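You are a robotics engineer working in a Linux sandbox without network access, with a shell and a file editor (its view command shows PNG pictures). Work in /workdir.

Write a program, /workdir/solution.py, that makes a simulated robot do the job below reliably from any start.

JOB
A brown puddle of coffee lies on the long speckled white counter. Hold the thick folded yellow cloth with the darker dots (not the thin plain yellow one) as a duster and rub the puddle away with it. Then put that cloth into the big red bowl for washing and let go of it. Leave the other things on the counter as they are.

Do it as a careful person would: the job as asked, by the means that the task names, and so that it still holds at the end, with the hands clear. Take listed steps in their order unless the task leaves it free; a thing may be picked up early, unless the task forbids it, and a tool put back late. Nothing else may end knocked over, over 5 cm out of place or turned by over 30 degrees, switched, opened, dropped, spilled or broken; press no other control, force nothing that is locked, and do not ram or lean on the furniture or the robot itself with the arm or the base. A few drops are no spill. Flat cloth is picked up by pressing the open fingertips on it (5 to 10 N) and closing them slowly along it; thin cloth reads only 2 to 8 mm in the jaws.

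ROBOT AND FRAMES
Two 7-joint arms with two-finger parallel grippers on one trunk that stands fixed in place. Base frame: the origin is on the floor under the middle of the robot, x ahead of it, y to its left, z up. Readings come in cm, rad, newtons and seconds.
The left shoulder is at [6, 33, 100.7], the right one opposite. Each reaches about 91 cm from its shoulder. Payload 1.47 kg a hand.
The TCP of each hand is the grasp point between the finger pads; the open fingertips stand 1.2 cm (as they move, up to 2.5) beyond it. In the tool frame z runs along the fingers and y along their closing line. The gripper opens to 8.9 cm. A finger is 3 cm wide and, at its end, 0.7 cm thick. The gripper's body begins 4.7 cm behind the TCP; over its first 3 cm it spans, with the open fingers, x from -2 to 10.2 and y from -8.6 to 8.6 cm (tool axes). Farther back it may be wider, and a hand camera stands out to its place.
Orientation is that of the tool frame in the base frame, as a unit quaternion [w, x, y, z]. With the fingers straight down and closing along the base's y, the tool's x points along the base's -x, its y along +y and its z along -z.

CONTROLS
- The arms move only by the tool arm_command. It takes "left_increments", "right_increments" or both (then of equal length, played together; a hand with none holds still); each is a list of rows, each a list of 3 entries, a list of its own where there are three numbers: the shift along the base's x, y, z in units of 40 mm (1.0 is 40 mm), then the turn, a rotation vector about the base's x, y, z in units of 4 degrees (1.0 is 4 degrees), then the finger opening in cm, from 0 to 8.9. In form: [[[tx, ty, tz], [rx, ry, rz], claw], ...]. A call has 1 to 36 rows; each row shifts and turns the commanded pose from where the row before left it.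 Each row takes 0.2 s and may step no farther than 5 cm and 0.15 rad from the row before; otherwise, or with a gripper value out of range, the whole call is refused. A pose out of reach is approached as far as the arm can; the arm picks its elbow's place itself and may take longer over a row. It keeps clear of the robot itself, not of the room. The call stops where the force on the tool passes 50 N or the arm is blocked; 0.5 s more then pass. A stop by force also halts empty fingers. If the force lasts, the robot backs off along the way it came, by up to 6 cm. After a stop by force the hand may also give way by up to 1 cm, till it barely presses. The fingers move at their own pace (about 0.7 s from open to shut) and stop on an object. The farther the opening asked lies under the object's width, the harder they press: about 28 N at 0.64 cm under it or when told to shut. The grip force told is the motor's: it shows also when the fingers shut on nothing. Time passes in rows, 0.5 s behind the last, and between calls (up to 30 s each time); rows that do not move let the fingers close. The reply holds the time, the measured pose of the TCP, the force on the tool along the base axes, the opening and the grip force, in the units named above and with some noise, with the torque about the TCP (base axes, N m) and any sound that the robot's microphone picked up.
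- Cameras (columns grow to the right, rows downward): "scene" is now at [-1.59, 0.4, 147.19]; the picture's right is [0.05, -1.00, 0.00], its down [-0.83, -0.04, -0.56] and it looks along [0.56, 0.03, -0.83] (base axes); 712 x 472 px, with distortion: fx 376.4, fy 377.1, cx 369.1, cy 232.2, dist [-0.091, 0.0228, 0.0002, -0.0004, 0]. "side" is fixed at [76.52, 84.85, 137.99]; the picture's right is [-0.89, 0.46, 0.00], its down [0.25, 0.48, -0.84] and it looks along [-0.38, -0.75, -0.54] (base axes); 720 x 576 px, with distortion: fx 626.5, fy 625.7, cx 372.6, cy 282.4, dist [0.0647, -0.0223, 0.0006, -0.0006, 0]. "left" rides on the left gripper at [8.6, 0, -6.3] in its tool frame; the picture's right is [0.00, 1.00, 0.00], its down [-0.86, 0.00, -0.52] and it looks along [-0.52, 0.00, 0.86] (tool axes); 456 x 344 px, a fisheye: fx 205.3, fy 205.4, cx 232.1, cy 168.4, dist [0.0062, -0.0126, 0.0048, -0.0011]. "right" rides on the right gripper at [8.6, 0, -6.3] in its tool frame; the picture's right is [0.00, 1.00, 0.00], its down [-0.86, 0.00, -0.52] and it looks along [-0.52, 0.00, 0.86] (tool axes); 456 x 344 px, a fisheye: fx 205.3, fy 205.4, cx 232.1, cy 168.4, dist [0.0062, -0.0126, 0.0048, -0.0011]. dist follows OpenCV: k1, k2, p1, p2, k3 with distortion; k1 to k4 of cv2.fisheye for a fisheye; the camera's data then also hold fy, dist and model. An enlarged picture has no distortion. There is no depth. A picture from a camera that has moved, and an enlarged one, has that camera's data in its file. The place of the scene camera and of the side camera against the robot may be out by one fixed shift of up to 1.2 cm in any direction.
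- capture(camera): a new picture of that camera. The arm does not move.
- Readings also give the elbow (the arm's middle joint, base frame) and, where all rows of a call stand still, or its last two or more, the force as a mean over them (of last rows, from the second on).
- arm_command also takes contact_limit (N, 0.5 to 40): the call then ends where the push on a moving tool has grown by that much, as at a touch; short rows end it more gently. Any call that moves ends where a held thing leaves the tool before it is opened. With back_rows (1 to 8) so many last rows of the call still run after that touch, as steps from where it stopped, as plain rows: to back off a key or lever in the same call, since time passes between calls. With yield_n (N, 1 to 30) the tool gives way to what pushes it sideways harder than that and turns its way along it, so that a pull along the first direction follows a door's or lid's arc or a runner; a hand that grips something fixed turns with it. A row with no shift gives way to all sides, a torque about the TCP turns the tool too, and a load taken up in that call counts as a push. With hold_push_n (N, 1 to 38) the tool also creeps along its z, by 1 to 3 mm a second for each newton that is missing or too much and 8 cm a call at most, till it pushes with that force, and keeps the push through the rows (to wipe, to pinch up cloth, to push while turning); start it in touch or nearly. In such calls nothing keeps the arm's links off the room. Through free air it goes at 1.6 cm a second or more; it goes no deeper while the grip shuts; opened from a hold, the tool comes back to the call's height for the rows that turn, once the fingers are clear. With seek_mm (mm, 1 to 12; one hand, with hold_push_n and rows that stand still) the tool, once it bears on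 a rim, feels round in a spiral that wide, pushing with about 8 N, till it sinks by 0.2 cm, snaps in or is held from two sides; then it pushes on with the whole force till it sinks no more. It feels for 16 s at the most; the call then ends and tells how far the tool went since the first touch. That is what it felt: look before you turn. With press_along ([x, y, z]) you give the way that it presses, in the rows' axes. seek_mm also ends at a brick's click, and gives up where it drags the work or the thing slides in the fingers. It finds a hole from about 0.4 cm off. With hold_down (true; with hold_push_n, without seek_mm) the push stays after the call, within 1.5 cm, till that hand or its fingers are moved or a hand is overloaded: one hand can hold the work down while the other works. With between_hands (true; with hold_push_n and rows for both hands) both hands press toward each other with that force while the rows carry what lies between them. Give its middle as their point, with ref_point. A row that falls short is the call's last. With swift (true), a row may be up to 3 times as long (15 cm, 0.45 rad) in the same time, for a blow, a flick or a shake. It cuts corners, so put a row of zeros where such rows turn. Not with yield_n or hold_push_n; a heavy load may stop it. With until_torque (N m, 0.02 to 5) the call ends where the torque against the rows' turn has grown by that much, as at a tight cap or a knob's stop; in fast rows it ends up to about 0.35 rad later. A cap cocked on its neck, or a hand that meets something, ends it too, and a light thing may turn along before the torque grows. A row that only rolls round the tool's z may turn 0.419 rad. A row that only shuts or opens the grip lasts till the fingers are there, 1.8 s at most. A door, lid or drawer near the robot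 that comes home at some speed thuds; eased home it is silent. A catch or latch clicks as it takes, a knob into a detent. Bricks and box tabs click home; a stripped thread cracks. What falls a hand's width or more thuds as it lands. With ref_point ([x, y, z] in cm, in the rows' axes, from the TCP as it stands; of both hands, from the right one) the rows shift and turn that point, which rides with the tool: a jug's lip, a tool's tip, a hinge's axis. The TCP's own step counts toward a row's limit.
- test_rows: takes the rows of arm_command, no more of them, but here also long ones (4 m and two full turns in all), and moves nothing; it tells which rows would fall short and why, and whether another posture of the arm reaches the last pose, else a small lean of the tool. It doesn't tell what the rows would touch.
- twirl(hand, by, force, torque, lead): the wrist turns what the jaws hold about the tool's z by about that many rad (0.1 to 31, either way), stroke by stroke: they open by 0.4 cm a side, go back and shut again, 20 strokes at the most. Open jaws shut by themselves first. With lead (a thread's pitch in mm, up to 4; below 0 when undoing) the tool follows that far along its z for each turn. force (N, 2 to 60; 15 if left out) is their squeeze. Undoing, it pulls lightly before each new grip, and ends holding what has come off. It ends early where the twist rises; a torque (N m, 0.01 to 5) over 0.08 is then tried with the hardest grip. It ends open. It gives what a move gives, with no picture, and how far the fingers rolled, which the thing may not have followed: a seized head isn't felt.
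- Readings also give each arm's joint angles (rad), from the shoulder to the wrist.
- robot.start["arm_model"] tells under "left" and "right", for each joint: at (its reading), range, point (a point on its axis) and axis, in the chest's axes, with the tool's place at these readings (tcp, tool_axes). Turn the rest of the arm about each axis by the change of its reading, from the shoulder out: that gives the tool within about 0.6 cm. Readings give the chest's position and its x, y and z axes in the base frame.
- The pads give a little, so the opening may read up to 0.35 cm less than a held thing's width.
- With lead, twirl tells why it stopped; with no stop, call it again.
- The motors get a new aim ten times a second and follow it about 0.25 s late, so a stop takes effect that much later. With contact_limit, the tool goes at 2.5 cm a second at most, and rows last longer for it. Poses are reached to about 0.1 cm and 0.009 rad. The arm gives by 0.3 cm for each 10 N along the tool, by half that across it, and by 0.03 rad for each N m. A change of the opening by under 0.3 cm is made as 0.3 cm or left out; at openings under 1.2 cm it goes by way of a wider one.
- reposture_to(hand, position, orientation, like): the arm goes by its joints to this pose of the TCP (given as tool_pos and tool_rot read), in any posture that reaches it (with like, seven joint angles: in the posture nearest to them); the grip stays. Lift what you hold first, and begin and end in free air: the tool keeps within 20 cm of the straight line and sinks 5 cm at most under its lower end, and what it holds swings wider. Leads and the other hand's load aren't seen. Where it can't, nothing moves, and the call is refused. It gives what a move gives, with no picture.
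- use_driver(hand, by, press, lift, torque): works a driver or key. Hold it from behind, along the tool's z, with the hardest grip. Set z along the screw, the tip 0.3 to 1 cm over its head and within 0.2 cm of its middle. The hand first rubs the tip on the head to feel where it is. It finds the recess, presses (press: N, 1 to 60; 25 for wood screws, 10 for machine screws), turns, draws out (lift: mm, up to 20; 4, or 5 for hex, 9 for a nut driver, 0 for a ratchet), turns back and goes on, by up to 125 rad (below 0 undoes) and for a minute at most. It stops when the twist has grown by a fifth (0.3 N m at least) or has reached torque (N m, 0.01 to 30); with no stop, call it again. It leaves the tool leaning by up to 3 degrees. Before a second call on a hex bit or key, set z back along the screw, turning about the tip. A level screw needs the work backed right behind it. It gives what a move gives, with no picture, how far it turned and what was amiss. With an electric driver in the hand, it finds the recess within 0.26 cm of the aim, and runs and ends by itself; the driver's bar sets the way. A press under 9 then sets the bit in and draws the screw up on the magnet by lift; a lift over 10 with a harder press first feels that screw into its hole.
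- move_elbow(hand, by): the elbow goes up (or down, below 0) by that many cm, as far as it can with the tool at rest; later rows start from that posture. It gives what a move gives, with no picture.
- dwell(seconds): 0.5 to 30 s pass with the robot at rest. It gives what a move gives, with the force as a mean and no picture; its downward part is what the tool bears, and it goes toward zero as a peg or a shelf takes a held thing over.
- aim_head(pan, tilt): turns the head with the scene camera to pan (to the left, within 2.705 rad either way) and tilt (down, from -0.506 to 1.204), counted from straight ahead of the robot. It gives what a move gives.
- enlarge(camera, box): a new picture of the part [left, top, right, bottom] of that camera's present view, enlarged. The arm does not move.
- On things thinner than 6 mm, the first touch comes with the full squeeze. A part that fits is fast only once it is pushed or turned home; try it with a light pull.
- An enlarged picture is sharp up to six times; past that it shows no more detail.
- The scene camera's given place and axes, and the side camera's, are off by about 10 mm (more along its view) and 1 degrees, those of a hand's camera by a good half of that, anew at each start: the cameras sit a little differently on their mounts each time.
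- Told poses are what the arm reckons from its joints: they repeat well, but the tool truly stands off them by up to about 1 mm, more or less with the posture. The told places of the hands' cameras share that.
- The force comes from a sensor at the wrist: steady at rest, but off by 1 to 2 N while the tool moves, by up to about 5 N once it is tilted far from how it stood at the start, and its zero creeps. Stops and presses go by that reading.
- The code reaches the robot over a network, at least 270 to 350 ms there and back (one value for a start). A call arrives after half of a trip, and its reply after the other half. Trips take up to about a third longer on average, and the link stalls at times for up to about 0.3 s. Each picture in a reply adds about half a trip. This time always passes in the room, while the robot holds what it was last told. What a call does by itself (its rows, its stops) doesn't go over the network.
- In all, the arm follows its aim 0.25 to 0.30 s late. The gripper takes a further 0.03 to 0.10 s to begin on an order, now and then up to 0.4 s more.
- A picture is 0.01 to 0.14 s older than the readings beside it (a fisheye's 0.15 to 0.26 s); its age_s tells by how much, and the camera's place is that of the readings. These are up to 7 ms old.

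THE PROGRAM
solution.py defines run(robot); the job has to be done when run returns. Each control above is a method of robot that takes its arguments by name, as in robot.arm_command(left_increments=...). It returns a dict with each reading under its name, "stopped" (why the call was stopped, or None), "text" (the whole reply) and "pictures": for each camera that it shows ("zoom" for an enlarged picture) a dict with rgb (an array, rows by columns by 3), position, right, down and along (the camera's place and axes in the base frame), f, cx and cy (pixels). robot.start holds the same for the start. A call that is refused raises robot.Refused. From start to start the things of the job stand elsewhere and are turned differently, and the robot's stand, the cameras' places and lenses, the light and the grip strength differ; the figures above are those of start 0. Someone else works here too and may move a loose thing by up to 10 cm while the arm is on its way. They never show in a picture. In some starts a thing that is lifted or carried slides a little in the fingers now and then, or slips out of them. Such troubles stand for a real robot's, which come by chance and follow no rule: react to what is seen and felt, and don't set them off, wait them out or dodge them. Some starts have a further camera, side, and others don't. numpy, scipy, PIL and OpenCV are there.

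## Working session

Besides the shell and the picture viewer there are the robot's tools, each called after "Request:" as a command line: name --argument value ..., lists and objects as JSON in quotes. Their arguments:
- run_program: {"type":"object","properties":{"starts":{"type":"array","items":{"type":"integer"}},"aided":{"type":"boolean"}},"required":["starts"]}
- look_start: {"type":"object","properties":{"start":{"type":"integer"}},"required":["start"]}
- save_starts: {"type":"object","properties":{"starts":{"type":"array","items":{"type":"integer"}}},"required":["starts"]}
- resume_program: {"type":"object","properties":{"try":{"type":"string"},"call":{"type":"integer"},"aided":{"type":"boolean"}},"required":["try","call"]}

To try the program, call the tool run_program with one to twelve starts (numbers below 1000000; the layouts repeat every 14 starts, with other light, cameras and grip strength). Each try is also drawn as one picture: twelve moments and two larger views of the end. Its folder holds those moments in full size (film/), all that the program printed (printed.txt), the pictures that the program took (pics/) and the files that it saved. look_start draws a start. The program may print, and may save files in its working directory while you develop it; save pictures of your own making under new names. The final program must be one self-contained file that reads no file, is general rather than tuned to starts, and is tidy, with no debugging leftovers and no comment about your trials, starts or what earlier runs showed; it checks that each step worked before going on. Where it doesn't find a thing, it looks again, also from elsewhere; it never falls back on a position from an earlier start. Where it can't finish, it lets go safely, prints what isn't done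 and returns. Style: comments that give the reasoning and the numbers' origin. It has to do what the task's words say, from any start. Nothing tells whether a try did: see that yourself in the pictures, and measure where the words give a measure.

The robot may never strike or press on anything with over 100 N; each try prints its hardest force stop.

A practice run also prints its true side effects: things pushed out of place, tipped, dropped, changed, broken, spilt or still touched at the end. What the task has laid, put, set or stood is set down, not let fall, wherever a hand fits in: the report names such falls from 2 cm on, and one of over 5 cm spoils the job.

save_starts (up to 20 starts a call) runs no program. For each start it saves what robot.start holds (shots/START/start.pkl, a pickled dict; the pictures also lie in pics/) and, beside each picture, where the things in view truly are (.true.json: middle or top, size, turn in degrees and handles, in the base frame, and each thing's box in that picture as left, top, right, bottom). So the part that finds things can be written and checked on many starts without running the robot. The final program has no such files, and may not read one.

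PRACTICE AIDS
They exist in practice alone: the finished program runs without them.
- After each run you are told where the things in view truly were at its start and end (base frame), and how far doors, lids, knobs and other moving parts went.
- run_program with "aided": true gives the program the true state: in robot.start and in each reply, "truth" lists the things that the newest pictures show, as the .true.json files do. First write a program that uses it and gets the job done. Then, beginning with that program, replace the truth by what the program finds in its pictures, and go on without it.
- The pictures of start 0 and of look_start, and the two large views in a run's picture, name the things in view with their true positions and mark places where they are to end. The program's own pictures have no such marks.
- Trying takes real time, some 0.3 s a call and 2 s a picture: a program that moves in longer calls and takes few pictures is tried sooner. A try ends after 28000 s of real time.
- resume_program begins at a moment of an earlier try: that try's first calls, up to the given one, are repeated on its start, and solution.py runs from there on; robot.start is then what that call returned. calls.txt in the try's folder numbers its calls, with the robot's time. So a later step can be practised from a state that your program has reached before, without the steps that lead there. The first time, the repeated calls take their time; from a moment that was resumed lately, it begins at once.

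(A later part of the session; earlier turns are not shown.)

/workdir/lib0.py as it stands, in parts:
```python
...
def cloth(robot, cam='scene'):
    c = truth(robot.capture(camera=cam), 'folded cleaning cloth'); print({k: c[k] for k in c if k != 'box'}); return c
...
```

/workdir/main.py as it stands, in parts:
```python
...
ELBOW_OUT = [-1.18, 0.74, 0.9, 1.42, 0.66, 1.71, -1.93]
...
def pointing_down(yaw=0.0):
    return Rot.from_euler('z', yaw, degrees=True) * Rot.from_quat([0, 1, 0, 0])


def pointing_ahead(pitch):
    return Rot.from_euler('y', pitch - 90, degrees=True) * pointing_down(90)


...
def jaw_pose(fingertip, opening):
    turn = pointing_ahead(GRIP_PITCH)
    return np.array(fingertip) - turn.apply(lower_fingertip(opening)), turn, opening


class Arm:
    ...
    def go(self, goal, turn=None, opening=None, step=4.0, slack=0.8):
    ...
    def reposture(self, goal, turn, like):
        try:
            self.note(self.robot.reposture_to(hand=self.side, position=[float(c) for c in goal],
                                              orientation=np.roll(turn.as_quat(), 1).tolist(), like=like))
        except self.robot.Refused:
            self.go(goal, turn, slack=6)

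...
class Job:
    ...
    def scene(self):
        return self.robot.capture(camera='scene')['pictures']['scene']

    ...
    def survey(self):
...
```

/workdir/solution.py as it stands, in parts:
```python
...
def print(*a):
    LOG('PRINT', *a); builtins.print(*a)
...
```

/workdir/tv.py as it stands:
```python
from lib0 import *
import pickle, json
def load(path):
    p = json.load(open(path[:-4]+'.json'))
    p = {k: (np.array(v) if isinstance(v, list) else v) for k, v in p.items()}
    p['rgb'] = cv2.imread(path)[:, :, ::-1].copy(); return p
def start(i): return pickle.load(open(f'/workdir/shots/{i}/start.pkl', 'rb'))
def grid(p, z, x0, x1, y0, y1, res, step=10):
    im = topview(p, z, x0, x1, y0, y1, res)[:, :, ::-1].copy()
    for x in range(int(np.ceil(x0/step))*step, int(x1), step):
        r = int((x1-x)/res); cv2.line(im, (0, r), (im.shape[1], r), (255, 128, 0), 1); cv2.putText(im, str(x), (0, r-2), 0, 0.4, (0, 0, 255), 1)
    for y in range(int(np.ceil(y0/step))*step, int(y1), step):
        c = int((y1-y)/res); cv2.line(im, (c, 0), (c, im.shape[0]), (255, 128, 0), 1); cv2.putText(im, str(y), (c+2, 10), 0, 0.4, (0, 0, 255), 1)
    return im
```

Request:
run_program --starts '[1001,1004,1002,1003,1012]'

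```text
start 1001: the program ran to its end; ended at 125 s after 61 calls; force stops 0; side effects: none; picture: runs/013_start1001/film.png
truly, at the start (base frame, cm): folded cleaning cloth middle [51.2, -28.6, 81.0], turned -23.0 degrees; drip bowl middle [52.0, 25.8, 84.5], turned 72.0 degrees
truly, at the end (base frame, cm): folded cleaning cloth middle [51.6, 25.2, 84.8], turned -3.0 degrees; drip bowl middle [52.0, 25.3, 84.5], turned 75.0 degrees; comb middle [71.0, -46.5, 80.2], turned -92.0 degrees; bangle middle [72.0, -28.8, 80.8], turned 180.0 degrees; toothbrush middle [77.8, -39.6, 80.8], turned -88.0 degrees; worn toothbrush head middle [75.8, 13.0, 99.2], turned -90.0 degrees; folded glasses middle [74.0, -18.0, 82.1], turned -100.0 degrees; electric toothbrush button middle [74.3, 13.0, 89.0], slid to -0.0 (shut 0.0, open 0.3); powder compact lid middle [72.0, 29.5, 81.5], turned to -0.0 degrees (shut 0.0, open 115.0); ultraviolet steriliser start button middle [87.9, -37.5, 83.3], slid to -0.0 (shut 0.0, open 0.3); rechargeable battery middle [73.5, 20.0, 82.4], turned -90.0 degrees; powder compact middle [72.0, 29.5, 80.5], turned -100.0 degrees; electric toothbrush middle [76.0, 13.0, 87.8], turned -90.0 degrees; wax warmer dial middle [83.4, -57.0, 84.5], turned to -0.0 degrees (shut 0.0, open 180.0); rechargeable battery middle [76.5, 25.0, 82.4], turned -90.0 degrees; fabric plasters box middle [70.1, -6.9, 85.0], turned -89.0 degrees
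truly, parts that move: ultraviolet steriliser start button slides from 0 (shut) to 3 (open) mm: -0 at the start, -0 to -0 on the way, -0 at the end; ultrasonic cleaner start button slides from 0 (shut) to 3 (open) mm: -0 at the start, -0 to -0 on the way, -0 at the end; wax warmer dial turns from 0 (shut) to 180 (open) degrees: -0 at the start, -0 to -0 on the way, -0 at the end; counter top middle drawer slides from 0 (shut) to 550 (open) mm: 0 at the start, 0 to 0 on the way, 0 at the end; counter top right drawer slides from 0 (shut) to 550 (open) mm: 0 at the start, 0 to 0 on the way, 0 at the end; electric toothbrush button slides from 0 (shut) to 3 (open) mm: -0 at the start, -0 to -0 on the way, -0 at the end; wax pot handle turns from -90 (shut) to 90 (open) degrees: -90 at the start, -90 to -90 on the way, -90 at the end; ultraviolet steriliser lid turns from 0 (shut) to 105 (open) degrees: -0 at the start, -0 to -0 on the way, -0 at the end

start 1004: the program ran to its end; ended at 211 s after 90 calls; force stops 0; side effects: none; picture: runs/013_start1004/film.png
truly, at the start (base frame, cm): folded cleaning cloth middle [49.5, -26.7, 81.0], turned -166.0 degrees; drip bowl middle [53.8, 28.2, 84.5], turned -178.0 degrees; worn toothbrush head middle [75.8, 13.0, 99.2], turned -90.0 degrees
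truly, at the end (base frame, cm): folded cleaning cloth middle [55.5, 28.0, 84.9], turned 0.0 degrees; drip bowl middle [55.4, 28.0, 84.5], turned -178.0 degrees; comb middle [71.0, -46.5, 80.2], turned -92.0 degrees; bangle middle [72.0, -28.8, 80.8], turned 180.0 degrees; worn toothbrush head middle [75.8, 13.0, 99.2], turned -90.0 degrees; toothbrush middle [77.8, -39.6, 80.8], turned -88.0 degrees; electric toothbrush button middle [74.3, 13.0, 89.0], slid to -0.0 (shut 0.0, open 0.3); powder compact lid middle [72.0, 29.5, 81.5], turned to -0.0 degrees (shut 0.0, open 115.0); folded glasses middle [74.0, -18.0, 82.1], turned -100.0 degrees; powder compact middle [72.0, 29.5, 80.5], turned -100.0 degrees; rechargeable battery middle [73.5, 20.0, 82.4], turned -90.0 degrees; electric toothbrush middle [76.0, 13.0, 87.8], turned -90.0 degrees; rechargeable battery middle [76.5, 25.0, 82.4], turned -90.0 degrees; ultraviolet steriliser start button middle [87.9, -37.5, 83.3], slid to -0.0 (shut 0.0, open 0.3); wax warmer dial middle [83.4, -57.0, 84.5], turned to -0.0 degrees (shut 0.0, open 180.0); nail polish cap middle [72.0, 52.0, 85.9], turned -85.0 degrees
truly, parts that move: ultrasonic cleaner start button slides from 0 (shut) to 3 (open) mm: -0 at the start, -0 to -0 on the way, -0 at the end; counter top middle drawer slides from 0 (shut) to 550 (open) mm: 0 at the start, 0 to 0 on the way, 0 at the end; electric toothbrush button slides from 0 (shut) to 3 (open) mm: -0 at the start, -0 to -0 on the way, -0 at the end; wax warmer dial turns from 0 (shut) to 180 (open) degrees: -0 at the start, -0 to -0 on the way, -0 at the end; wax pot handle turns from -90 (shut) to 90 (open) degrees: -90 at the start, -90 to -90 on the way, -90 at the end; ultraviolet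 steriliser lid turns from 0 (shut) to 105 (open) degrees: -0 at the start, -0 to -0 on the way, -0 at the end; ultraviolet steriliser start button slides from 0 (shut) to 3 (open) mm: -0 at the start, -0 to -0 on the way, -0 at the end; ultrasonic cleaner lid turns from 0 (shut) to 105 (open) degrees: -0 at the start, -0 to -0 on the way, -0 at the end
Taking the cloth anew: the cloth is not in the fingers
Taking the cloth anew: the cloth is not in the fingers

start 1002: the program ran to its end; ended at 119 s after 48 calls; force stops 0; side effects: none; picture: runs/013_start1002/film.png
truly, at the start (base frame, cm): folded cleaning cloth middle [44.5, -40.6, 81.0], turned -168.0 degrees; drip bowl middle [45.2, 21.5, 84.5], turned -85.0 degrees; worn toothbrush head middle [70.8, 13.0, 99.2], turned -90.0 degrees; electric toothbrush button middle [69.3, 13.0, 89.0], slid to -0.0 (shut 0.0, open 0.3); fabric plasters box middle [65.1, -6.9, 85.0], turned -89.0 degrees; measuring jug middle [67.4, 0.2, 85.8], turned 20.0 degrees; electric toothbrush middle [71.0, 13.0, 87.8], turned -90.0 degrees; bangle middle [67.0, -28.8, 80.8], turned 180.0 degrees; folded glasses middle [69.0, -18.0, 82.1], turned -100.0 degrees; rechargeable battery middle [68.5, 20.0, 82.4], turned -90.0 degrees
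truly, at the end (base frame, cm): folded cleaning cloth middle [45.1, 20.5, 84.7], turned 175.0 degrees; drip bowl middle [45.2, 20.6, 84.5], turned -82.0 degrees; bangle middle [67.0, -28.8, 80.8], turned 180.0 degrees; comb middle [66.0, -46.5, 80.2], turned -92.0 degrees; toothbrush middle [72.8, -39.6, 80.8], turned -88.0 degrees; worn toothbrush head middle [70.8, 13.0, 99.2], turned -90.0 degrees; folded glasses middle [69.0, -18.0, 82.1], turned -100.0 degrees; electric toothbrush button middle [69.3, 13.0, 89.0], slid to -0.0 (shut 0.0, open 0.3); ultraviolet steriliser start button middle [82.9, -37.5, 83.3], slid to -0.0 (shut 0.0, open 0.3); electric toothbrush middle [71.0, 13.0, 87.8], turned -90.0 degrees; wax warmer dial middle [78.4, -57.0, 84.5], turned to -0.0 degrees (shut 0.0, open 180.0); rechargeable battery middle [68.5, 20.0, 82.4], turned -90.0 degrees; powder compact lid middle [67.0, 29.5, 81.5], turned to -0.0 degrees (shut 0.0, open 115.0); fabric plasters box middle [65.1, -6.9, 85.0], turned -89.0 degrees; powder compact middle [67.0, 29.5, 80.5], turned -100.0 degrees; rechargeable battery middle [71.5, 25.0, 82.4], turned -90.0 degrees
truly, parts that move: electric toothbrush button slides from 0 (shut) to 3 (open) mm: -0 at the start, -0 to -0 on the way, -0 at the end; wax warmer dial turns from 0 (shut) to 180 (open) degrees: -0 at the start, -0 to -0 on the way, -0 at the end; wax pot handle turns from -90 (shut) to 90 (open) degrees: -90 at the start, -90 to -90 on the way, -90 at the end; ultraviolet steriliser start button slides from 0 (shut) to 3 (open) mm: -0 at the start, -0 to -0 on the way, -0 at the end; counter top right drawer slides from 0 (shut) to 550 (open) mm: 0 at the start, 0 to 0 on the way, 0 at the end; counter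 top middle drawer slides from 0 (shut) to 550 (open) mm: 0 at the start, 0 to 0 on the way, 0 at the end; ultrasonic cleaner start button slides from 0 (shut) to 3 (open) mm: -0 at the start, -0 to -0 on the way, -0 at the end; ultraviolet steriliser lid turns from 0 (shut) to 105 (open) degrees: -0 at the start, -0 to -0 on the way, -0 at the end

start 1003: the program ran to its end; ended at 136 s after 64 calls; force stops 0; side effects: none; picture: runs/013_start1003/film.png
truly, at the start (base frame, cm): folded cleaning cloth middle [53.5, -52.5, 81.0], turned -80.0 degrees; drip bowl middle [51.4, 40.6, 84.5], turned -85.0 degrees; worn toothbrush head middle [75.8, 8.0, 99.2], turned -90.0 degrees; electric toothbrush button middle [74.3, 8.0, 89.0], slid to -0.0 (shut 0.0, open 0.3)
truly, at the end (base frame, cm): folded cleaning cloth middle [46.4, -22.3, 81.0], turned -89.0 degrees; drip bowl middle [51.4, 40.6, 84.5], turned -85.0 degrees; comb middle [71.0, -51.5, 80.2], turned -92.0 degrees; bangle middle [72.0, -33.8, 80.8], turned 180.0 degrees; toothbrush middle [77.8, -44.6, 80.8], turned -88.0 degrees; folded glasses middle [74.0, -23.0, 82.1], turned -100.0 degrees; ultraviolet steriliser start button middle [87.9, -42.5, 83.3], slid to -0.0 (shut 0.0, open 0.3); wax warmer dial middle [83.4, -62.0, 84.5], turned to -0.0 degrees (shut 0.0, open 180.0); worn toothbrush head middle [75.8, 8.0, 99.2], turned -90.0 degrees; fabric plasters box middle [70.1, -11.9, 85.0], turned -89.0 degrees; wax pot middle [74.5, -73.5, 83.1], turned -90.0 degrees; wax pot handle middle [79.7, -73.5, 85.6], turned to -90.0 degrees (shut -90.0, open 90.0); ultrasonic cleaner start button middle [85.3, -19.5, 85.5], slid to -0.0 (shut 0.0, open 0.3); ultraviolet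 steriliser lid middle [95.7, -39.0, 86.3], turned to -0.0 degrees (shut 0.0, open 105.0); electric toothbrush button middle [74.3, 8.0, 89.0], slid to -0.0 (shut 0.0, open 0.3); ultraviolet steriliser middle [93.9, -39.0, 82.3], turned -90.0 degrees
truly, parts that move: electric toothbrush button slides from 0 (shut) to 3 (open) mm: -0 at the start, -0 to -0 on the way, -0 at the end; wax warmer dial turns from 0 (shut) to 180 (open) degrees: -0 at the start, -0 to -0 on the way, -0 at the end; wax pot handle turns from -90 (shut) to 90 (open) degrees: -90 at the start, -90 to -90 on the way, -90 at the end; counter top right drawer slides from 0 (shut) to 550 (open) mm: 0 at the start, 0 to 0 on the way, 0 at the end; ultraviolet steriliser start button slides from 0 (shut) to 3 (open) mm: -0 at the start, -0 to -0 on the way, -0 at the end; roller heater switch turns from -9 (shut) to 9 (open) degrees: -9 at the start, -9 to -9 on the way, -9 at the end; counter top middle drawer slides from 0 (shut) to 550 (open) mm: 0 at the start, 0 to 0 on the way, 0 at the end; ultrasonic cleaner start button slides from 0 (shut) to 3 (open) mm: -0 at the start, -0 to -0 on the way, -0 at the end
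Taking the cloth anew: the left hand did not get to [ 35. -22.  81.]: out of reach
Taking the cloth anew: the left hand did not get to [ 35. -22.  81.]: out of reach
Taking the cloth anew: the left hand did not get to [ 35. -22.  81.]: out of reach
Taking the cloth anew: the left hand did not get to [ 35. -22.  81.]: out of reach
Not done: the puddle is not rubbed away.
Not done: the cloth is not in the bowl.

start 1012: the program ran to its end; ended at 107 s after 40 calls; force stops 0; side effects: none; picture: runs/013_start1012/film.png
truly, at the start (base frame, cm): folded cleaning cloth middle [55.1, -28.9, 81.0], turned -2.0 degrees; drip bowl middle [55.9, 30.0, 84.5], turned -89.0 degrees
truly, at the end (base frame, cm): folded cleaning cloth middle [55.7, 29.8, 85.4], turned -3.0 degrees; drip bowl middle [56.1, 29.9, 84.5], turned -89.0 degrees; comb middle [76.0, -46.5, 80.2], turned -92.0 degrees; bangle middle [77.0, -28.8, 80.8], turned 180.0 degrees; toothbrush middle [82.8, -39.6, 80.8], turned -88.0 degrees; worn toothbrush head middle [80.8, 13.0, 99.2], turned -90.0 degrees; folded glasses middle [79.0, -18.0, 82.1], turned -100.0 degrees; powder compact lid middle [77.0, 29.5, 81.5], turned to -0.0 degrees (shut 0.0, open 115.0); electric toothbrush button middle [79.3, 13.0, 89.0], slid to -0.0 (shut 0.0, open 0.3); wax warmer dial middle [88.4, -57.0, 84.5], turned to -0.0 degrees (shut 0.0, open 180.0); powder compact middle [77.0, 29.5, 80.5], turned -100.0 degrees; ultraviolet steriliser start button middle [92.9, -37.5, 83.3], slid to -0.0 (shut 0.0, open 0.3); rechargeable battery middle [78.5, 20.0, 82.4], turned -90.0 degrees; electric toothbrush middle [81.0, 13.0, 87.8], turned -90.0 degrees; rechargeable battery middle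 [81.5, 25.0, 82.4], turned -90.0 degrees; nail polish cap middle [77.0, 52.0, 85.9], turned -85.0 degrees
truly, parts that move: ultraviolet steriliser start button slides from 0 (shut) to 3 (open) mm: -0 at the start, -0 to -0 on the way, -0 at the end; ultrasonic cleaner start button slides from 0 (shut) to 3 (open) mm: -0 at the start, -0 to -0 on the way, -0 at the end; counter top middle drawer slides from 0 (shut) to 550 (open) mm: 0 at the start, 0 to 0 on the way, 0 at the end; wax warmer dial turns from 0 (shut) to 180 (open) degrees: -0 at the start, -0 to -0 on the way, -0 at the end; counter top right drawer slides from 0 (shut) to 550 (open) mm: 0 at the start, 0 to 0 on the way, 0 at the end; electric toothbrush button slides from 0 (shut) to 3 (open) mm: -0 at the start, -0 to -0 on the way, -0 at the end; wax pot handle turns from -90 (shut) to 90 (open) degrees: -90 at the start, -90 to -90 on the way, -90 at the end; ultraviolet steriliser lid turns from 0 (shut) to 105 (open) degrees: -0 at the start, -0 to -0 on the way, -0 at the end
```

```bash
cd /workdir && cut -c1-200 runs/013_start1003/log.txt | head -60; echo ------; grep -v "arm r\|find_edge\|find_puddle" runs/013_start1004/log.txt | cut -c1-160 | head -120
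```

```text
survey top None
    find_puddle n=977 [51.76 -8.51]
    find_puddle n=1009 [52.34 -5.42]
    find_puddle n=1261 [55.14 -7.39]
    find_cloth c [ 52.87 -51.18] yaw 10 d 15.7 w 16.0 n 24
    find_bowl [52.  41.6]
    find_edge 40.839226
slide_cloth_to_edge top 79.69501182517969
look_at_cloth top 79.69501182517969
      arm r t=4 [ 50.27 -55.37 101.41] w 8.88 F [0.2 0.4 0.7] elb [  9. -45. 128.] [ 1.37 -0.38 -1.65  1.81 -0.38  1.31 -2.8 ] 
    find_cloth c [ 53.32 -52.71] yaw 9 d 15.8 w 15.2 n 27
    find_edge 41.539227
    find_puddle None
  -> look_at_cloth c [ 53.32 -52.71] yaw 9 d 15.8 w 15.2 n 27
      arm r t=6 [ 53.37 -52.73  93.7 ] w 8.88 F [0.4 0.1 0.4] elb [ 12. -49. 125.] [ 1.61 -0.53 -1.81  1.88 -0.56  1.19 -2.84] 
      arm r t=7 [ 53.29 -52.65  88.17] w 8.88 F [ 0.2 -0.5  0.1] elb [ 13. -50. 124.] [ 1.67 -0.59 -1.91  1.96 -0.64  1.07 -2.79] 
      arm r t=12 [ 53.34 -52.68  83.28] w 8.88 F [-0.1  0.1  0.7] elb [ 14. -52. 123.] [ 1.74 -0.65 -2.01  2.   -0.73  0.98 -2.73] stopped in row 19 (right hand): the force on the tool changed by as m
fingers_on_cloth top 79.69501182517969
    find_cloth c [ 52.54 -52.76] yaw 8 d 13.6 w 14.1 n 12
  -> fingers_on_cloth True
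      arm r t=19 [ 46.63 -21.96  83.17] w 8.96 F [ 0.6 -1.5  5.7] elb [ 16. -42. 127.] [ 2.   -0.42 -1.72  2.37 -0.61  0.81 -1.97] 
      arm r t=20 [ 46.57 -21.94  88.99] w 8.88 F [ 0.1 -0.2  0.4] elb [ 13. -43. 128.] [ 1.75 -0.43 -1.41  2.32 -0.53  0.97 -2.01] 
look_at_cloth top 80.07910723774101
      arm r t=22 [ 50.89 -26.39 101.85] w 8.88 F [ 0.3 -0.2  0.3] elb [ 12. -44. 128.] [ 1.65 -0.45 -1.29  1.96 -0.44  1.33 -2.12] 
    find_cloth c [ 47.32 -24.21] yaw -2 d 15.6 w 15.1 n 25
    find_edge 41.639225
    find_puddle n=1329 [55.33 -7.8 ]
  -> look_at_cloth c [ 47.32 -24.21] yaw -2 d 15.6 w 15.1 n 25
      arm r t=24 [ 47.33 -24.22  94.03] w 8.88 F [ 0.1 -0.1  0.1] elb [ 12. -46. 127.] [ 1.61 -0.5  -1.26  2.23 -0.54  1.13 -2.1 ] 
      arm r t=26 [ 47.3  -24.18  84.59] w 8.88 F [0.  0.2 0.3] elb [ 15. -44. 127.] [ 1.88 -0.45 -1.64  2.35 -0.61  0.85 -2.07] 
      arm r t=28 [ 47.38 -24.22  83.25] w 8.88 F [ 0.3 -0.2  0.9] elb [ 16. -44. 127.] [ 1.94 -0.46 -1.71  2.36 -0.64  0.82 -2.05] stopped in row 6 (right hand): the force on the tool changed by as mu
fingers_on_cloth top 80.07910723774101
    find_cloth c [ 45.98 -25.31] yaw -5 d 13.5 w 16.2 n 12
  -> fingers_on_cloth True
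      arm r t=30 [ 46.64 -22.18  83.23] w 8.93 F [ 1.1 -1.4  6.3] elb [ 16. -43. 127.] [ 1.98 -0.46 -1.7   2.37 -0.65  0.82 -2.04] 
      arm r t=32 [ 46.46 -22.16  88.94] w 8.88 F [0.1 0.1 0.1] elb [ 13. -44. 127.] [ 1.74 -0.47 -1.41  2.33 -0.57  0.98 -2.08] 
look_at_cloth top 80.07910723774101
      arm r t=34 [ 51.15 -26.78 101.86] w 8.88 F [0.1 0.4 0.3] elb [ 12. -44. 128.] [ 1.66 -0.45 -1.31  1.95 -0.44  1.34 -2.13] 
    find_cloth c [ 46.64 -22.39] yaw 0 d 15.8 w 15.0 n 25
    find_edge 41.539227
    find_puddle n=1336 [55.33 -7.82]
  -> look_at_cloth c [ 46.64 -22.39] yaw 0 d 15.8 w 15.0 n 25
grip_cloth top 80.07910723774101
    find_bowl [51.8 41. ]
      rep r t=39 [ 49.56 -44.4  110.08] w 8.88 F [ 0.   0.4 -0.2] elb [ 13. -50. 124.] [-1.44  0.54  0.93  1.59  0.72  1.87 -2.02] 
      arm r t=41 [ 58.42 -44.5  107.21] w 8.88 F [-0.3  0.4  0. ] elb [ 19. -53. 118.] [-1.15  0.82  0.86  1.26  0.62  1.79 -1.9 ] 
      arm l t=46 [ 36.51  -8.32 105.02] w 6.91 F [-0.1  0.  -0.2] elb [ 12.  26. 129.] 
      arm l t=48 [ 33.61 -19.43  97.15] w 6.91 F [-0.6 -1.2 -0.6] elb [ 12.  21. 127.] 
      arm l t=50 [ 34.14 -20.99  88.65] w 6.91 F [-0.2 -1.4 -0.5] elb [ 13.  16. 124.] 
      arm l t=51 [ 34.14 -20.97  88.67] w 6.91 F [-0.3 -1.6 -0.7] elb [ 13.  16. 124.] 
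      arm l t=52 [ 34.14 -20.97  88.66] w 6.91 F [-0.4 -1.6 -0.6] elb [ 13.  16. 124.] 
PRINT Taking the cloth anew: the left hand did not get to [ 35. -22.  81.]: out of reach
back_off top 80.07910723774101
      arm l t=54 [ 34.16 -21.03 105.09] w 6.91 F [-0.1 -0.2 -0.3] elb [ 18.  18. 123.] 
      arm l t=59 [ 38.51   7.21 113.19] w 8.88 F [-0.1 -0.1 -0.3] elb [  4.  32. 130.] 
slide_cloth_to_edge top 80.07910723774101
look_at_cloth top 80.07910723774101
      arm r t=63 [ 50.97 -26.63 101.73] w 8.88 F [0.2 0.  0.2] elb [  9. -28. 130.] [-1.   -0.17  1.07  1.98  0.16  1.25 -2.6 ] 
    find_cloth c [ 46.54 -22.49] yaw 0 d 15.8 w 15.0 n 26
    find_edge 41.639225
------
survey top None
    find_cloth c [ 48.72 -26.47] yaw 14 d 15.6 w 16.1 n 23
    find_bowl [53.6 27. ]
slide_cloth_to_edge top 80.58835841649827
look_at_cloth top 80.58835841649827
    find_cloth c [ 49.08 -26.73] yaw 14 d 15.2 w 15.8 n 25
  -> look_at_cloth c [ 49.08 -26.73] yaw 14 d 15.2 w 15.8 n 25
fingers_on_cloth top 80.58835841649827
    find_cloth c [ 48.95 -26.98] yaw 16 d 14.4 w 15.8 n 13
  -> fingers_on_cloth True
look_at_cloth top 80.039107237741
    find_cloth c [ 46.27 -18.05] yaw 0 d 15.4 w 16.0 n 25
  -> look_at_cloth c [ 46.27 -18.05] yaw 0 d 15.4 w 16.0 n 25
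grip_cloth top 80.039107237741
    find_bowl [53.8 27.2]
      rep r t=24 [ 49.13 -40.08 110.11] w 8.88 F [ 0.4  0.2 -0.1] elb [ 12. -47. 126.] [-1.47  0.41  0.97  1.74  0.8   1.82 -2.06] 
      arm l t=30 [ 36.19  -4.18 105.03] w 7.12 F [ 0.1 -0.2  0.2] elb [  9.  29. 130.] 
      arm l t=32 [ 33.07 -15.04  97.13] w 7.12 F [0.2 0.6 0. ] elb [  9.  24. 129.] 
      arm l t=34 [ 34.42 -18.01  81.23] w 7.12 F [0.2 0.5 0.2] elb [ 10.  12. 122.] 
    find_cloth c [ 46.47 -19.45] yaw 0 d 15.6 w 16.4 n 24
      arm l t=37 [ 39.28 -18.    81.21] w 7.12 F [-0.1  0.4  0.2] elb [ 12.  12. 121.] 
      arm l t=39 [ 41.16 -18.03  81.24] w 6.92 F [-2.   1.2  0.9] elb [ 12.  12. 121.] stopped in row 9 (left hand): the force on the tool changed by as much as
      arm l t=42 [ 40.18 -18.06  83.68] w 2.04 F [0.4 0.3 0.3] elb [ 12.  13. 122.] 
      arm l t=44 [ 40.18 -18.07  83.68] w 2.04 F [0.2 0.4 0.2] elb [ 12.  13. 122.] 
wipe top 80.039107237741
      arm l t=48 [ 48.43 -17.95  86.24] w 2.04 F [0.  0.  0.1] elb [ 19.  17. 122.] 
      arm l t=49 [ 48.45 -18.03  85.66] w 2.0 F [0.  0.4 1.1] elb [ 19.  16. 122.] stopped in row 4 (left hand): the force on the tool changed by as much as was
    find_bowl [53.2 26.2]
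      arm l t=57 [ 48.46 -18.11  85.6 ] w 2.0 F [0.7 1.5 6.2] elb [ 19.  16. 122.] 
      arm l t=64 [ 48.31 -18.13  85.6 ] w 2.0 F [-0.2  1.9  6.3] elb [ 19.  17. 122.] 
      arm l t=70 [ 46.75 -18.15  85.62] w 2.0 F [-0.2  2.1  6.3] elb [ 19.  17. 122.] 
      arm l t=77 [ 45.31 -18.15  85.63] w 2.0 F [0.3 1.9 5.7] elb [ 18.  17. 123.] 
      arm l t=84 [ 45.35 -18.12  85.64] w 2.0 F [0.3 1.7 5.1] elb [ 18.  17. 123.] 
    find_film n=0 
put_in_bowl top 80.039107237741
      arm l t=87 [ 50.48 -10.06 101.46] w 0.0 F [0.3 0.5 0.4] elb [ 15.  25. 128.] stopped in row 10 (left hand): the held thing left the tool; the commanded po
PRINT Taking the cloth anew: the cloth is not in the fingers
back_off top 80.039107237741
      arm l t=90 [ 50.41 -10.19 101.44] w 7.0 F [0.3 0.5 0.3] elb [ 15.  24. 128.] 
      arm l t=92 [ 50.33 -10.19 105.08] w 7.0 F [ 0.1 -0.3  0.5] elb [ 22.  21. 123.] 
      arm l t=96 [ 36.93  13.45 114.88] w 8.88 F [-0.1  0.5  0.3] elb [  1.  33. 130.] 
slide_cloth_to_edge top 80.039107237741
look_at_cloth top 80.039107237741
    find_cloth c [ 53.07 -12.85] yaw 0 d 9.2 w 16.4 n 10
  -> look_at_cloth c [ 53.07 -12.85] yaw 0 d 9.2 w 16.4 n 10
fingers_on_cloth top 80.039107237741
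    find_cloth c [ 54.04 -12.84] yaw 1 d 11.1 w 17.0 n 7
  -> fingers_on_cloth True
look_at_cloth top 80.039107237741
    find_cloth c [ 43.45 -17.79] yaw 0 d 10.2 w 16.6 n 13
  -> look_at_cloth c [ 43.45 -17.79] yaw 0 d 10.2 w 16.6 n 13
grip_cloth top 80.039107237741
    find_bowl [53.8 27.4]
      rep r t=116 [ 49.15 -39.82 109.99] w 8.88 F [ 0.2  0.2 -0.5] elb [ 12. -47. 126.] [-1.48  0.41  0.98  1.75  0.8   1.81 -2.07] 
      arm l t=122 [ 36.09  -3.84 105.12] w 6.96 F [0.  0.2 0.5] elb [  9.  29. 130.] 
      arm l t=124 [ 33.26 -14.78  97.05] w 6.96 F [0.2 0.1 0.3] elb [ 12.  25. 129.] 
      arm l t=126 [ 34.25 -17.77  81.23] w 6.96 F [0.2 0.7 0.5] elb [ 18.  14. 121.] 
    find_cloth c [ 43.62 -18.4 ] yaw 3 d 10.2 w 17.3 n 12
      arm l t=129 [ 39.28 -17.71  81.28] w 6.96 F [-0.3  0.6  0.6] elb [ 20.  15. 120.] 
      arm l t=132 [ 41.17 -17.78  81.34] w 6.96 F [-0.7  0.   0.6] elb [ 20.  15. 120.] stopped in row 9 (left hand): the force on the tool changed by as much a
      arm l t=134 [ 40.05 -17.83  83.6 ] w 2.56 F [-0.6 -0.1  0.9] elb [ 19.  16. 121.] 
      arm l t=136 [ 40.17 -17.82  83.59] w 2.52 F [0.2 0.5 0.6] elb [ 19.  16. 121.] 
put_in_bowl top 80.039107237741
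      arm l t=138 [ 46.25 -12.42  95.96] w 0.0 F [0.  0.3 0.3] elb [ 16.  25. 127.] stopped in row 8 (left hand): the held thing left the tool; the commanded po
PRINT Taking the cloth anew: the cloth is not in the fingers
back_off top 80.039107237741
      arm l t=140 [ 46.26 -12.41  95.96] w 6.96 F [0.2 0.4 0.7] elb [ 16.  25. 127.] 
      arm l t=143 [ 46.17 -12.54 105.  ] w 6.96 F [-0.1  0.2  0.4] elb [ 23.  22. 123.] 
      arm l t=146 [ 36.8   13.51 114.79] w 8.64 F [0.3 0.3 0.5] elb [ -1.  29. 129.] 
slide_cloth_to_edge top 80.039107237741
look_at_cloth top 80.039107237741
    find_cloth c [ 53.45 -14.79] yaw 0 d 15.6 w 16.4 n 25
  -> look_at_cloth c [ 53.45 -14.79] yaw 0 d 15.6 w 16.4 n 25
fingers_on_cloth top 80.039107237741
    find_cloth c [ 53.64 -14.43] yaw 0 d 15.6 w 16.0 n 15
  -> fingers_on_cloth True
look_at_cloth top 80.039107237741
    find_cloth c [ 46.71 -16.69] yaw 2 d 15.8 w 16.4 n 25
  -> look_at_cloth c [ 46.71 -16.69] yaw 2 d 15.8 w 16.4 n 25
grip_cloth top 80.039107237741
    find_bowl [53.8 27.4]
      rep r t=166 [ 49.2  -38.73 110.09] w 8.88 F [ 0.1  0.4 -0.4] elb [ 12. -46. 127.] [-1.48  0.38  0.98  1.77  0.82  1.8  -2.07] 
      arm l t=172 [ 36.22  -2.73 105.04] w 7.12 F [-0.1  0.2  0.2] elb [  4.  26. 130.] 
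      arm l t=174 [ 33.04 -13.79  97.02] w 7.12 F [-0.8 -0.3  0.1] elb [ -9.  18. 121.] 
      arm l t=177 [ 34.45 -16.67  81.26] w 7.12 F [0.1 0.7 0.5] elb [ -5.  11. 117.] 
    find_cloth c [ 46.72 -17.38] yaw 1 d 16.2 w 16.9 n 24
      arm l t=179 [ 39.13 -16.63  81.32] w 7.12 F [0.  0.5 0.8] elb [ -3.   9. 116.] 
      arm l t=182 [ 41.11 -16.62  81.3 ] w 6.92 F [-2.3  1.   0.3] elb [ -2.   8. 116.] stopped in row 9 (left hand): the force on the tool changed by as much a
      arm l t=185 [ 40.2  -16.71  83.73] w 2.04 F [-0.1  0.3  1. ] elb [ -2.  10. 117.] 
      arm l t=186 [ 40.2  -16.72  83.72] w 2.04 F [0.1 0.6 0.9] elb [ -2.  10. 117.] 
put_in_bowl top 80.039107237741
      arm l t=191 [ 53.14  -6.51 109.67] w 2.04 F [0.1 0.5 0.1] elb [ 10.  22. 128.] 
lower_into_bowl top 80.039107237741
      arm l t=194 [ 50.76  27.4  109.55] w 2.0 F [0.  0.2 0.1] elb [  4.  52. 124.] 
    find_bowl [54.6 28. ]
      arm l t=196 [ 51.65  27.97 107.68] w 2.0 F [0.1 0.4 0.2] elb [  5.  52. 124.] 
      arm l t=204 [51.66 27.92 91.37] w 2.0 F [-0.5  0.7  0.7] elb [  8.  49. 126.] stopped in row 35 (left hand): the force on the tool changed by as much as w
    find_bowl [55.2 25.8]
      arm l t=206 [51.63 28.01 91.42] w 4.0 F [-0.2  0.5  0.2] elb [  8.  49. 126.] 
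      arm l t=209 [ 47.61  28.03 103.39] w 4.0 F [0.3 0.2 0.6] elb [  2.  54. 122.] 
      arm l t=210 [ 50.19  28.02 109.67] w 4.0 F [0.2 0.4 0.1] elb [  4.  52. 123.] 
    find_bowl [56.  27.6]
    find_cloth c [55.86 27.09] yaw -4 d 10.9 w 14.1 n 6
```

View /workdir/runs/013_start1004/film.png

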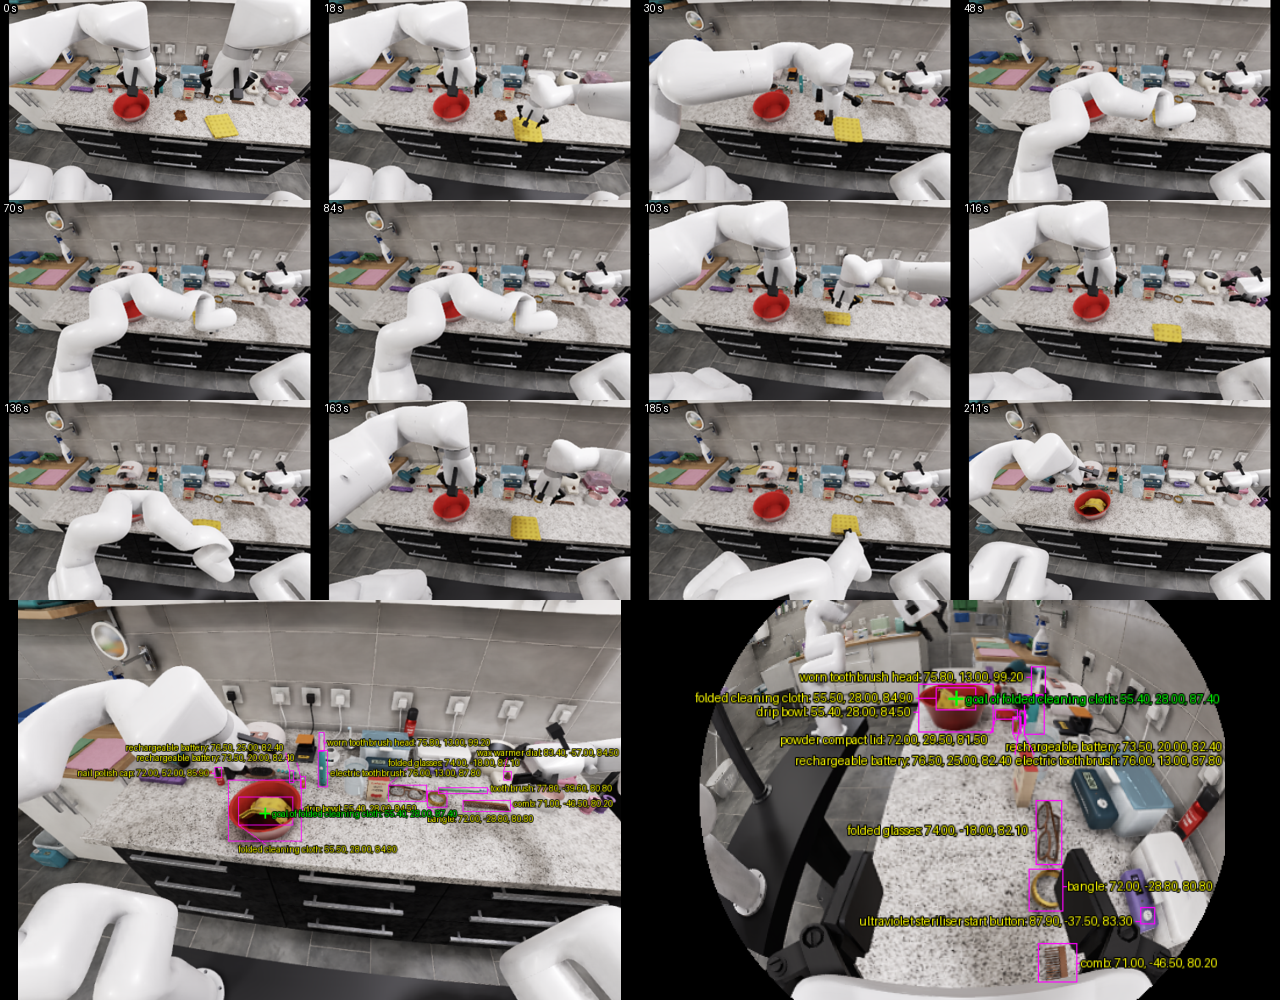

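```bash
cd /workdir && head -30 runs/013_start1003/calls.txt | cut -c1-170; python3 - <<'EOF'
from tv import *
M = start(0)['arm_model']
print(M['right']['range']); print(M['right']['point']); print(M['right']['axis'])
EOF
cat > e8.py <<'EOF'
exec_main = None
EOF
cat main.py > solution.py; cat >> solution.py <<'EOF'

def run(robot):
    np.set_printoptions(precision=2, suppress=True, linewidth=200)
    L, R = Arm(robot, 'left'), Arm(robot, 'right'); L.claw = 7.0
    print(robot.start['text'][:900])
    r = robot.test_rows(left_increments=[[[0, -0.1, -0.5], [0, 0, 0], 7.0]] * 4)
    print(r['text'])
    R.reposture(R.pos, R.rot, [1.96, -0.74, -2.24, 1.42, 0.66, 1.71, -1.93])
    r = robot.test_rows(left_increments=[[[0, -0.1, -0.5], [0, 0, 0], 7.0]] * 4)
    print(r['text'])
    print(robot.dwell(seconds=0.5)['text'])
EOF
```

```text
1 3.5 s arm_command
2 3.8 s capture
3 5.7 s arm_command
4 7.2 s arm_command
5 11.8 s arm_command
6 12.2 s capture
7 19.2 s arm_command
8 20.5 s arm_command
9 22.2 s arm_command
10 22.5 s capture
11 24.2 s arm_command
12 25.7 s arm_command
13 27.8 s arm_command
14 28.2 s capture
15 30.5 s arm_command
16 31.8 s arm_command
17 33.5 s arm_command
18 33.8 s capture
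19 34.3 s capture
20 39.0 s reposture_to
21 41.3 s arm_command
22 45.5 s arm_command
23 48.0 s arm_command
24 49.8 s arm_command
25 50.9 s arm_command
26 52.0 s arm_command
27 54.5 s arm_command
28 58.8 s arm_command
29 62.9 s arm_command
30 63.3 s capture
[[-3.05433, 3.05433], [-2.02458, 2.05949], [-3.05433, 3.05433], [-0.05236, 3.15905], [-3.05433, 3.05433], [-1.65806, 3.10669], [-3.05433, 3.05433]]
[[6.0, -33.0, 0.0], [6.0, -33.0, 0.0], [0.45, -40.48, 27.78], [4.43, -37.46, 29.39], [31.26, -16.91, 38.94], [31.26, -16.91, 38.94], [37.2, -12.16, 29.25]]
[[0.0, 0.0, 1.0], [-0.8033, 0.5956, 0.0], [-0.1894, -0.2554, 0.9481], [-0.6246, 0.7764, 0.0844], [0.7809, 0.6224, 0.0538], [-0.6233, 0.782, 0.001], [0.0, 0.0013, -1.0]]
```

Request:
resume_program --try "013_start1003" --call 24

```text
start 1003: the program ran to its end; ended at 54 s after 5 calls; force stops 0; side effects: none; picture: runs/014_start1003/film.png
truly, at the start (base frame, cm): folded cleaning cloth middle [53.5, -52.5, 81.0], turned -80.0 degrees; drip bowl middle [51.4, 40.6, 84.5], turned -85.0 degrees; worn toothbrush head middle [75.8, 8.0, 99.2], turned -90.0 degrees; electric toothbrush button middle [74.3, 8.0, 89.0], slid to -0.0 (shut 0.0, open 0.3)
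truly, at the end (base frame, cm): folded cleaning cloth middle [46.4, -22.3, 81.0], turned -89.0 degrees; drip bowl middle [51.4, 40.6, 84.5], turned -85.0 degrees; comb middle [71.0, -51.5, 80.2], turned -92.0 degrees; bangle middle [72.0, -33.8, 80.8], turned 180.0 degrees; toothbrush middle [77.8, -44.6, 80.8], turned -88.0 degrees; folded glasses middle [74.0, -23.0, 82.1], turned -100.0 degrees; fabric plasters box middle [70.1, -11.9, 85.0], turned -89.0 degrees; ultraviolet steriliser start button middle [87.9, -42.5, 83.3], slid to -0.0 (shut 0.0, open 0.3); wax warmer dial middle [83.4, -62.0, 84.5], turned to -0.0 degrees (shut 0.0, open 180.0); wax pot middle [74.5, -73.5, 83.1], turned -90.0 degrees; wax pot handle middle [79.7, -73.5, 85.6], turned to -90.0 degrees (shut -90.0, open 90.0); ultrasonic cleaner start button middle [85.3, -19.5, 85.5], slid to -0.0 (shut 0.0, open 0.3); ultraviolet steriliser lid middle [95.7, -39.0, 86.3], turned to -0.0 degrees (shut 0.0, open 105.0); measuring jug middle [72.4, -4.8, 85.8], turned 20.0 degrees; ultraviolet steriliser middle [93.9, -39.0, 82.3], turned -90.0 degrees
truly, parts that move: electric toothbrush button slides from 0 (shut) to 3 (open) mm: -0 at the start, -0 to -0 on the way, -0 at the end; wax warmer dial turns from 0 (shut) to 180 (open) degrees: -0 at the start, -0 to -0 on the way, -0 at the end; wax pot handle turns from -90 (shut) to 90 (open) degrees: -90 at the start, -90 to -90 on the way, -90 at the end; counter top right drawer slides from 0 (shut) to 550 (open) mm: 0 at the start, 0 to 0 on the way, 0 at the end; ultraviolet steriliser start button slides from 0 (shut) to 3 (open) mm: -0 at the start, -0 to -0 on the way, -0 at the end; roller heater switch turns from -9 (shut) to 9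 (open) degrees: -9 at the start, -9 to -9 on the way, -9 at the end; counter top middle drawer slides from 0 (shut) to 550 (open) mm: 0 at the start, 0 to 0 on the way, 0 at the end; ultrasonic cleaner start button slides from 0 (shut) to 3 (open) mm: -0 at the start, -0 to -0 on the way, -0 at the end
clock: 49.8
left_tool_pos: [34.17, -20.99, 88.66]
left_tool_rot: [0.301, -0.638, 0.639, -0.307]
left_contact_force: [-0.2, -1.4, -0.5]
left_ft_torque: [0.14, -0.09, 0.16]
left_gripper_width: 6.91
left_grasp_force: 0.1
left_joint angles: [1.117, 0.489, 0.26, 1.826, -1.243, 1.059, 0.557]
left_elbow: [12.81, 16.01, 124.19]
left hand out of reach, approached as far as the arm can: row 4 (row 4: the arm would meet the other arm; short by 2.1 cm and 0.052 rad)
right_tool_pos: [58.44, -44.51, 107.2]
right_tool_rot: [-0.431, 0.561, 0.561, 0.43]
right_contact_force: [-0.2, 0.6, -0.4]
right_ft_torque: [0.03, -0.03, -0.02]
right_gripper_width: 8.88
right_grasp_force: 0.1
right_joint angles: [-1.145, 0.824, 0.864, 1.257, 0.621, 1.792, -1.895]
right_elbow: [19.5, -53.01, 118.09]
left joints allow a turn about the tool's z of: [3.491, -0.175]
chest position: [0.0, -0.01, 100.7]
chest axes: [[1.0, 0.0,
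left hand would fall short: row 1, 2, 3, 4 (row 1: the arm would meet the other arm; short by 2.0 cm and 0.0 rad; no clear posture reaches the last pose from here; it does with the tool turned by [0.0, -0.262, 0.0] rad about the base axes)
left hand would fall short: row 1, 2, 3, 4 (row 1: the arm would meet the other arm; short by 1.9 cm and 0.0 rad; no clear posture reaches the last pose from here; it does with the tool turned by [0.0, -0.262, 0.0] rad about the base axes)
clock: 54.3
left_tool_pos: [34.17, -20.97, 88.68]
left_tool_rot: [0.301, -0.639, 0.639, -0.306]
left_contact_force: [-0.2, -1.6, -0.5]
left_mean force: [-0.34, -1.53, -0.65]
left_ft_torque: [0.15, -0.08, 0.18]
left_gripper_width: 6.91
left_grasp_force: 0.2
left_joint angles: [1.115, 0.487, 0.262, 1.826, -1.243, 1.059, 0.555]
left_elbow: [12.8, 16.1, 124.2]
right_tool_pos: [58.54, -44.4, 107.12]
right_tool_rot: [-0.431, 0.561, 0.561, 0.43]
right_contact_force: [-0.2, 0.4, -0.1]
right_mean force: [-0.16, 0.42, -0.16]
right_ft_torque: [-0.01, -0.03, -0.02]
right_gripper_width: 8.88
right_grasp_force: 0.0
right_joint angles: [-1.143, 0.826, 0.862, 1.257, 0.621, 1.789, -1.895]
right_elbow: [19.5, -53.01, 118.09]
chest position: [0.0, -0.01, 100.7]
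chest axes: [[1.0, 0.0, 0.0], [0.0, 1.0, 0.0], [0.0, 0.0, 1.0]]
head pan, tilt: [-0.051, 0.799]
```

```bash
cd /workdir && python3 - <<'EOF'
from tv import *
import json,glob
import main
for i in range(14):
    s = start(i)
    t = json.load(open(glob.glob(f'shots/{i}/pics/*scene.true.json')[0]))
    class R: start = s
    j = main.Job(R); j.survey()
    print(i, 'edge %.0f' % j.edge, 'puddle', j.puddle.mean(0).round(), 'min y %.1f' % j.puddle[:,1].min(), 'cloth', j.cloth.round(), 'bowl', j.bowl.round())
EOF
cat main.py > solution.py; cat >> solution.py <<'EOF'

def run(robot):
    np.set_printoptions(precision=2, suppress=True, linewidth=200)
    L, R = Arm(robot, 'left'), Arm(robot, 'right')
    def rows(poses):
        pos, rot = L.pos, L.rot; out = []
        for g, t, o in poses:
            out.append([((np.array(g) - pos) / 4).tolist(), ((t * rot.inv()).as_rotvec(degrees=True) / 4).tolist(), o]); pos, rot = np.array(g), t
        return out
    sideways = Rot.from_euler('x', 75, degrees=True) * pointing_down(-90)
    L.go([36, 0, 105], pointing_ahead(90), 7.0)
    for like in ([1.96, -0.74, -2.24, 1.42, 0.66, 1.71, -1.93], ELBOW_OUT):
        R.reposture([49.5, -44.4, 110], sideways, like)
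        R.go([58.5, -44.4, 107], sideways)
        r = robot.dwell(seconds=0.5); print(r['right_joint angles'], r['right_elbow'])
        for edge in (36, 41):
            for back, yaw in ((7, 0), (4.5, 0), (1, 0), (7, -15)):
                line = ''
                for y in range(-14, -33, -2):
                    Z = Rot.from_euler('z', yaw, degrees=True)
                    p, t, o = jaw_pose([edge - back, y, 77.3], 7.0)
                    r = robot.test_rows(left_increments=rows([([edge - back - 1, y + 3, 97], Z * pointing_ahead(50), 7.0), (p, Z * t, o)]))
                    if 'short' in r['text']: break
                    line = y
                print('edge', edge, 'back', back, 'yaw', yaw, 'ok to', line)
EOF
```

```text
0 edge 41 puddle [55.  2.] min y -1.6 cloth [ 51. -37.] bowl [50. 37.]
1 edge 40 puddle [55. -1.] min y -5.6 cloth [ 52. -37.] bowl [51. 41.]
2 edge 40 puddle [54.  2.] min y -2.0 cloth [ 53. -23.] bowl [50. 28.]
3 edge 35 puddle [50. -2.] min y -6.4 cloth [ 49. -20.] bowl [50. 37.]
4 edge 44 puddle [59. -2.] min y -6.4 cloth [ 53. -29.] bowl [56. 30.]
5 edge 35 puddle [49. -2.] min y -6.2 cloth [ 50. -20.] bowl [46. 29.]
6 edge 40 puddle [55. -7.] min y -11.6 cloth [ 50. -47.] bowl [53. 21.]
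7 edge 41 puddle [56. -3.] min y -6.8 cloth [ 52. -29.] bowl [52. 25.]
8 edge 35 puddle [50. -2.] min y -6.2 cloth [ 44. -40.] bowl [45. 22.]
9 edge 40 puddle [55. -8.] min y -11.6 cloth [ 53. -52.] bowl [51. 41.]
10 edge 39 puddle [54. -2.] min y -6.0 cloth [ 48. -26.] bowl [54. 28.]
11 edge 41 puddle [56. -2.] min y -6.4 cloth [ 53. -39.] bowl [52. 35.]
12 edge 34 puddle [49. -3.] min y -6.8 cloth [ 43. -27.] bowl [48. 23.]
13 edge 40 puddle [56. -8.] min y -12.0 cloth [ 48. -33.] bowl [55. 18.]
```

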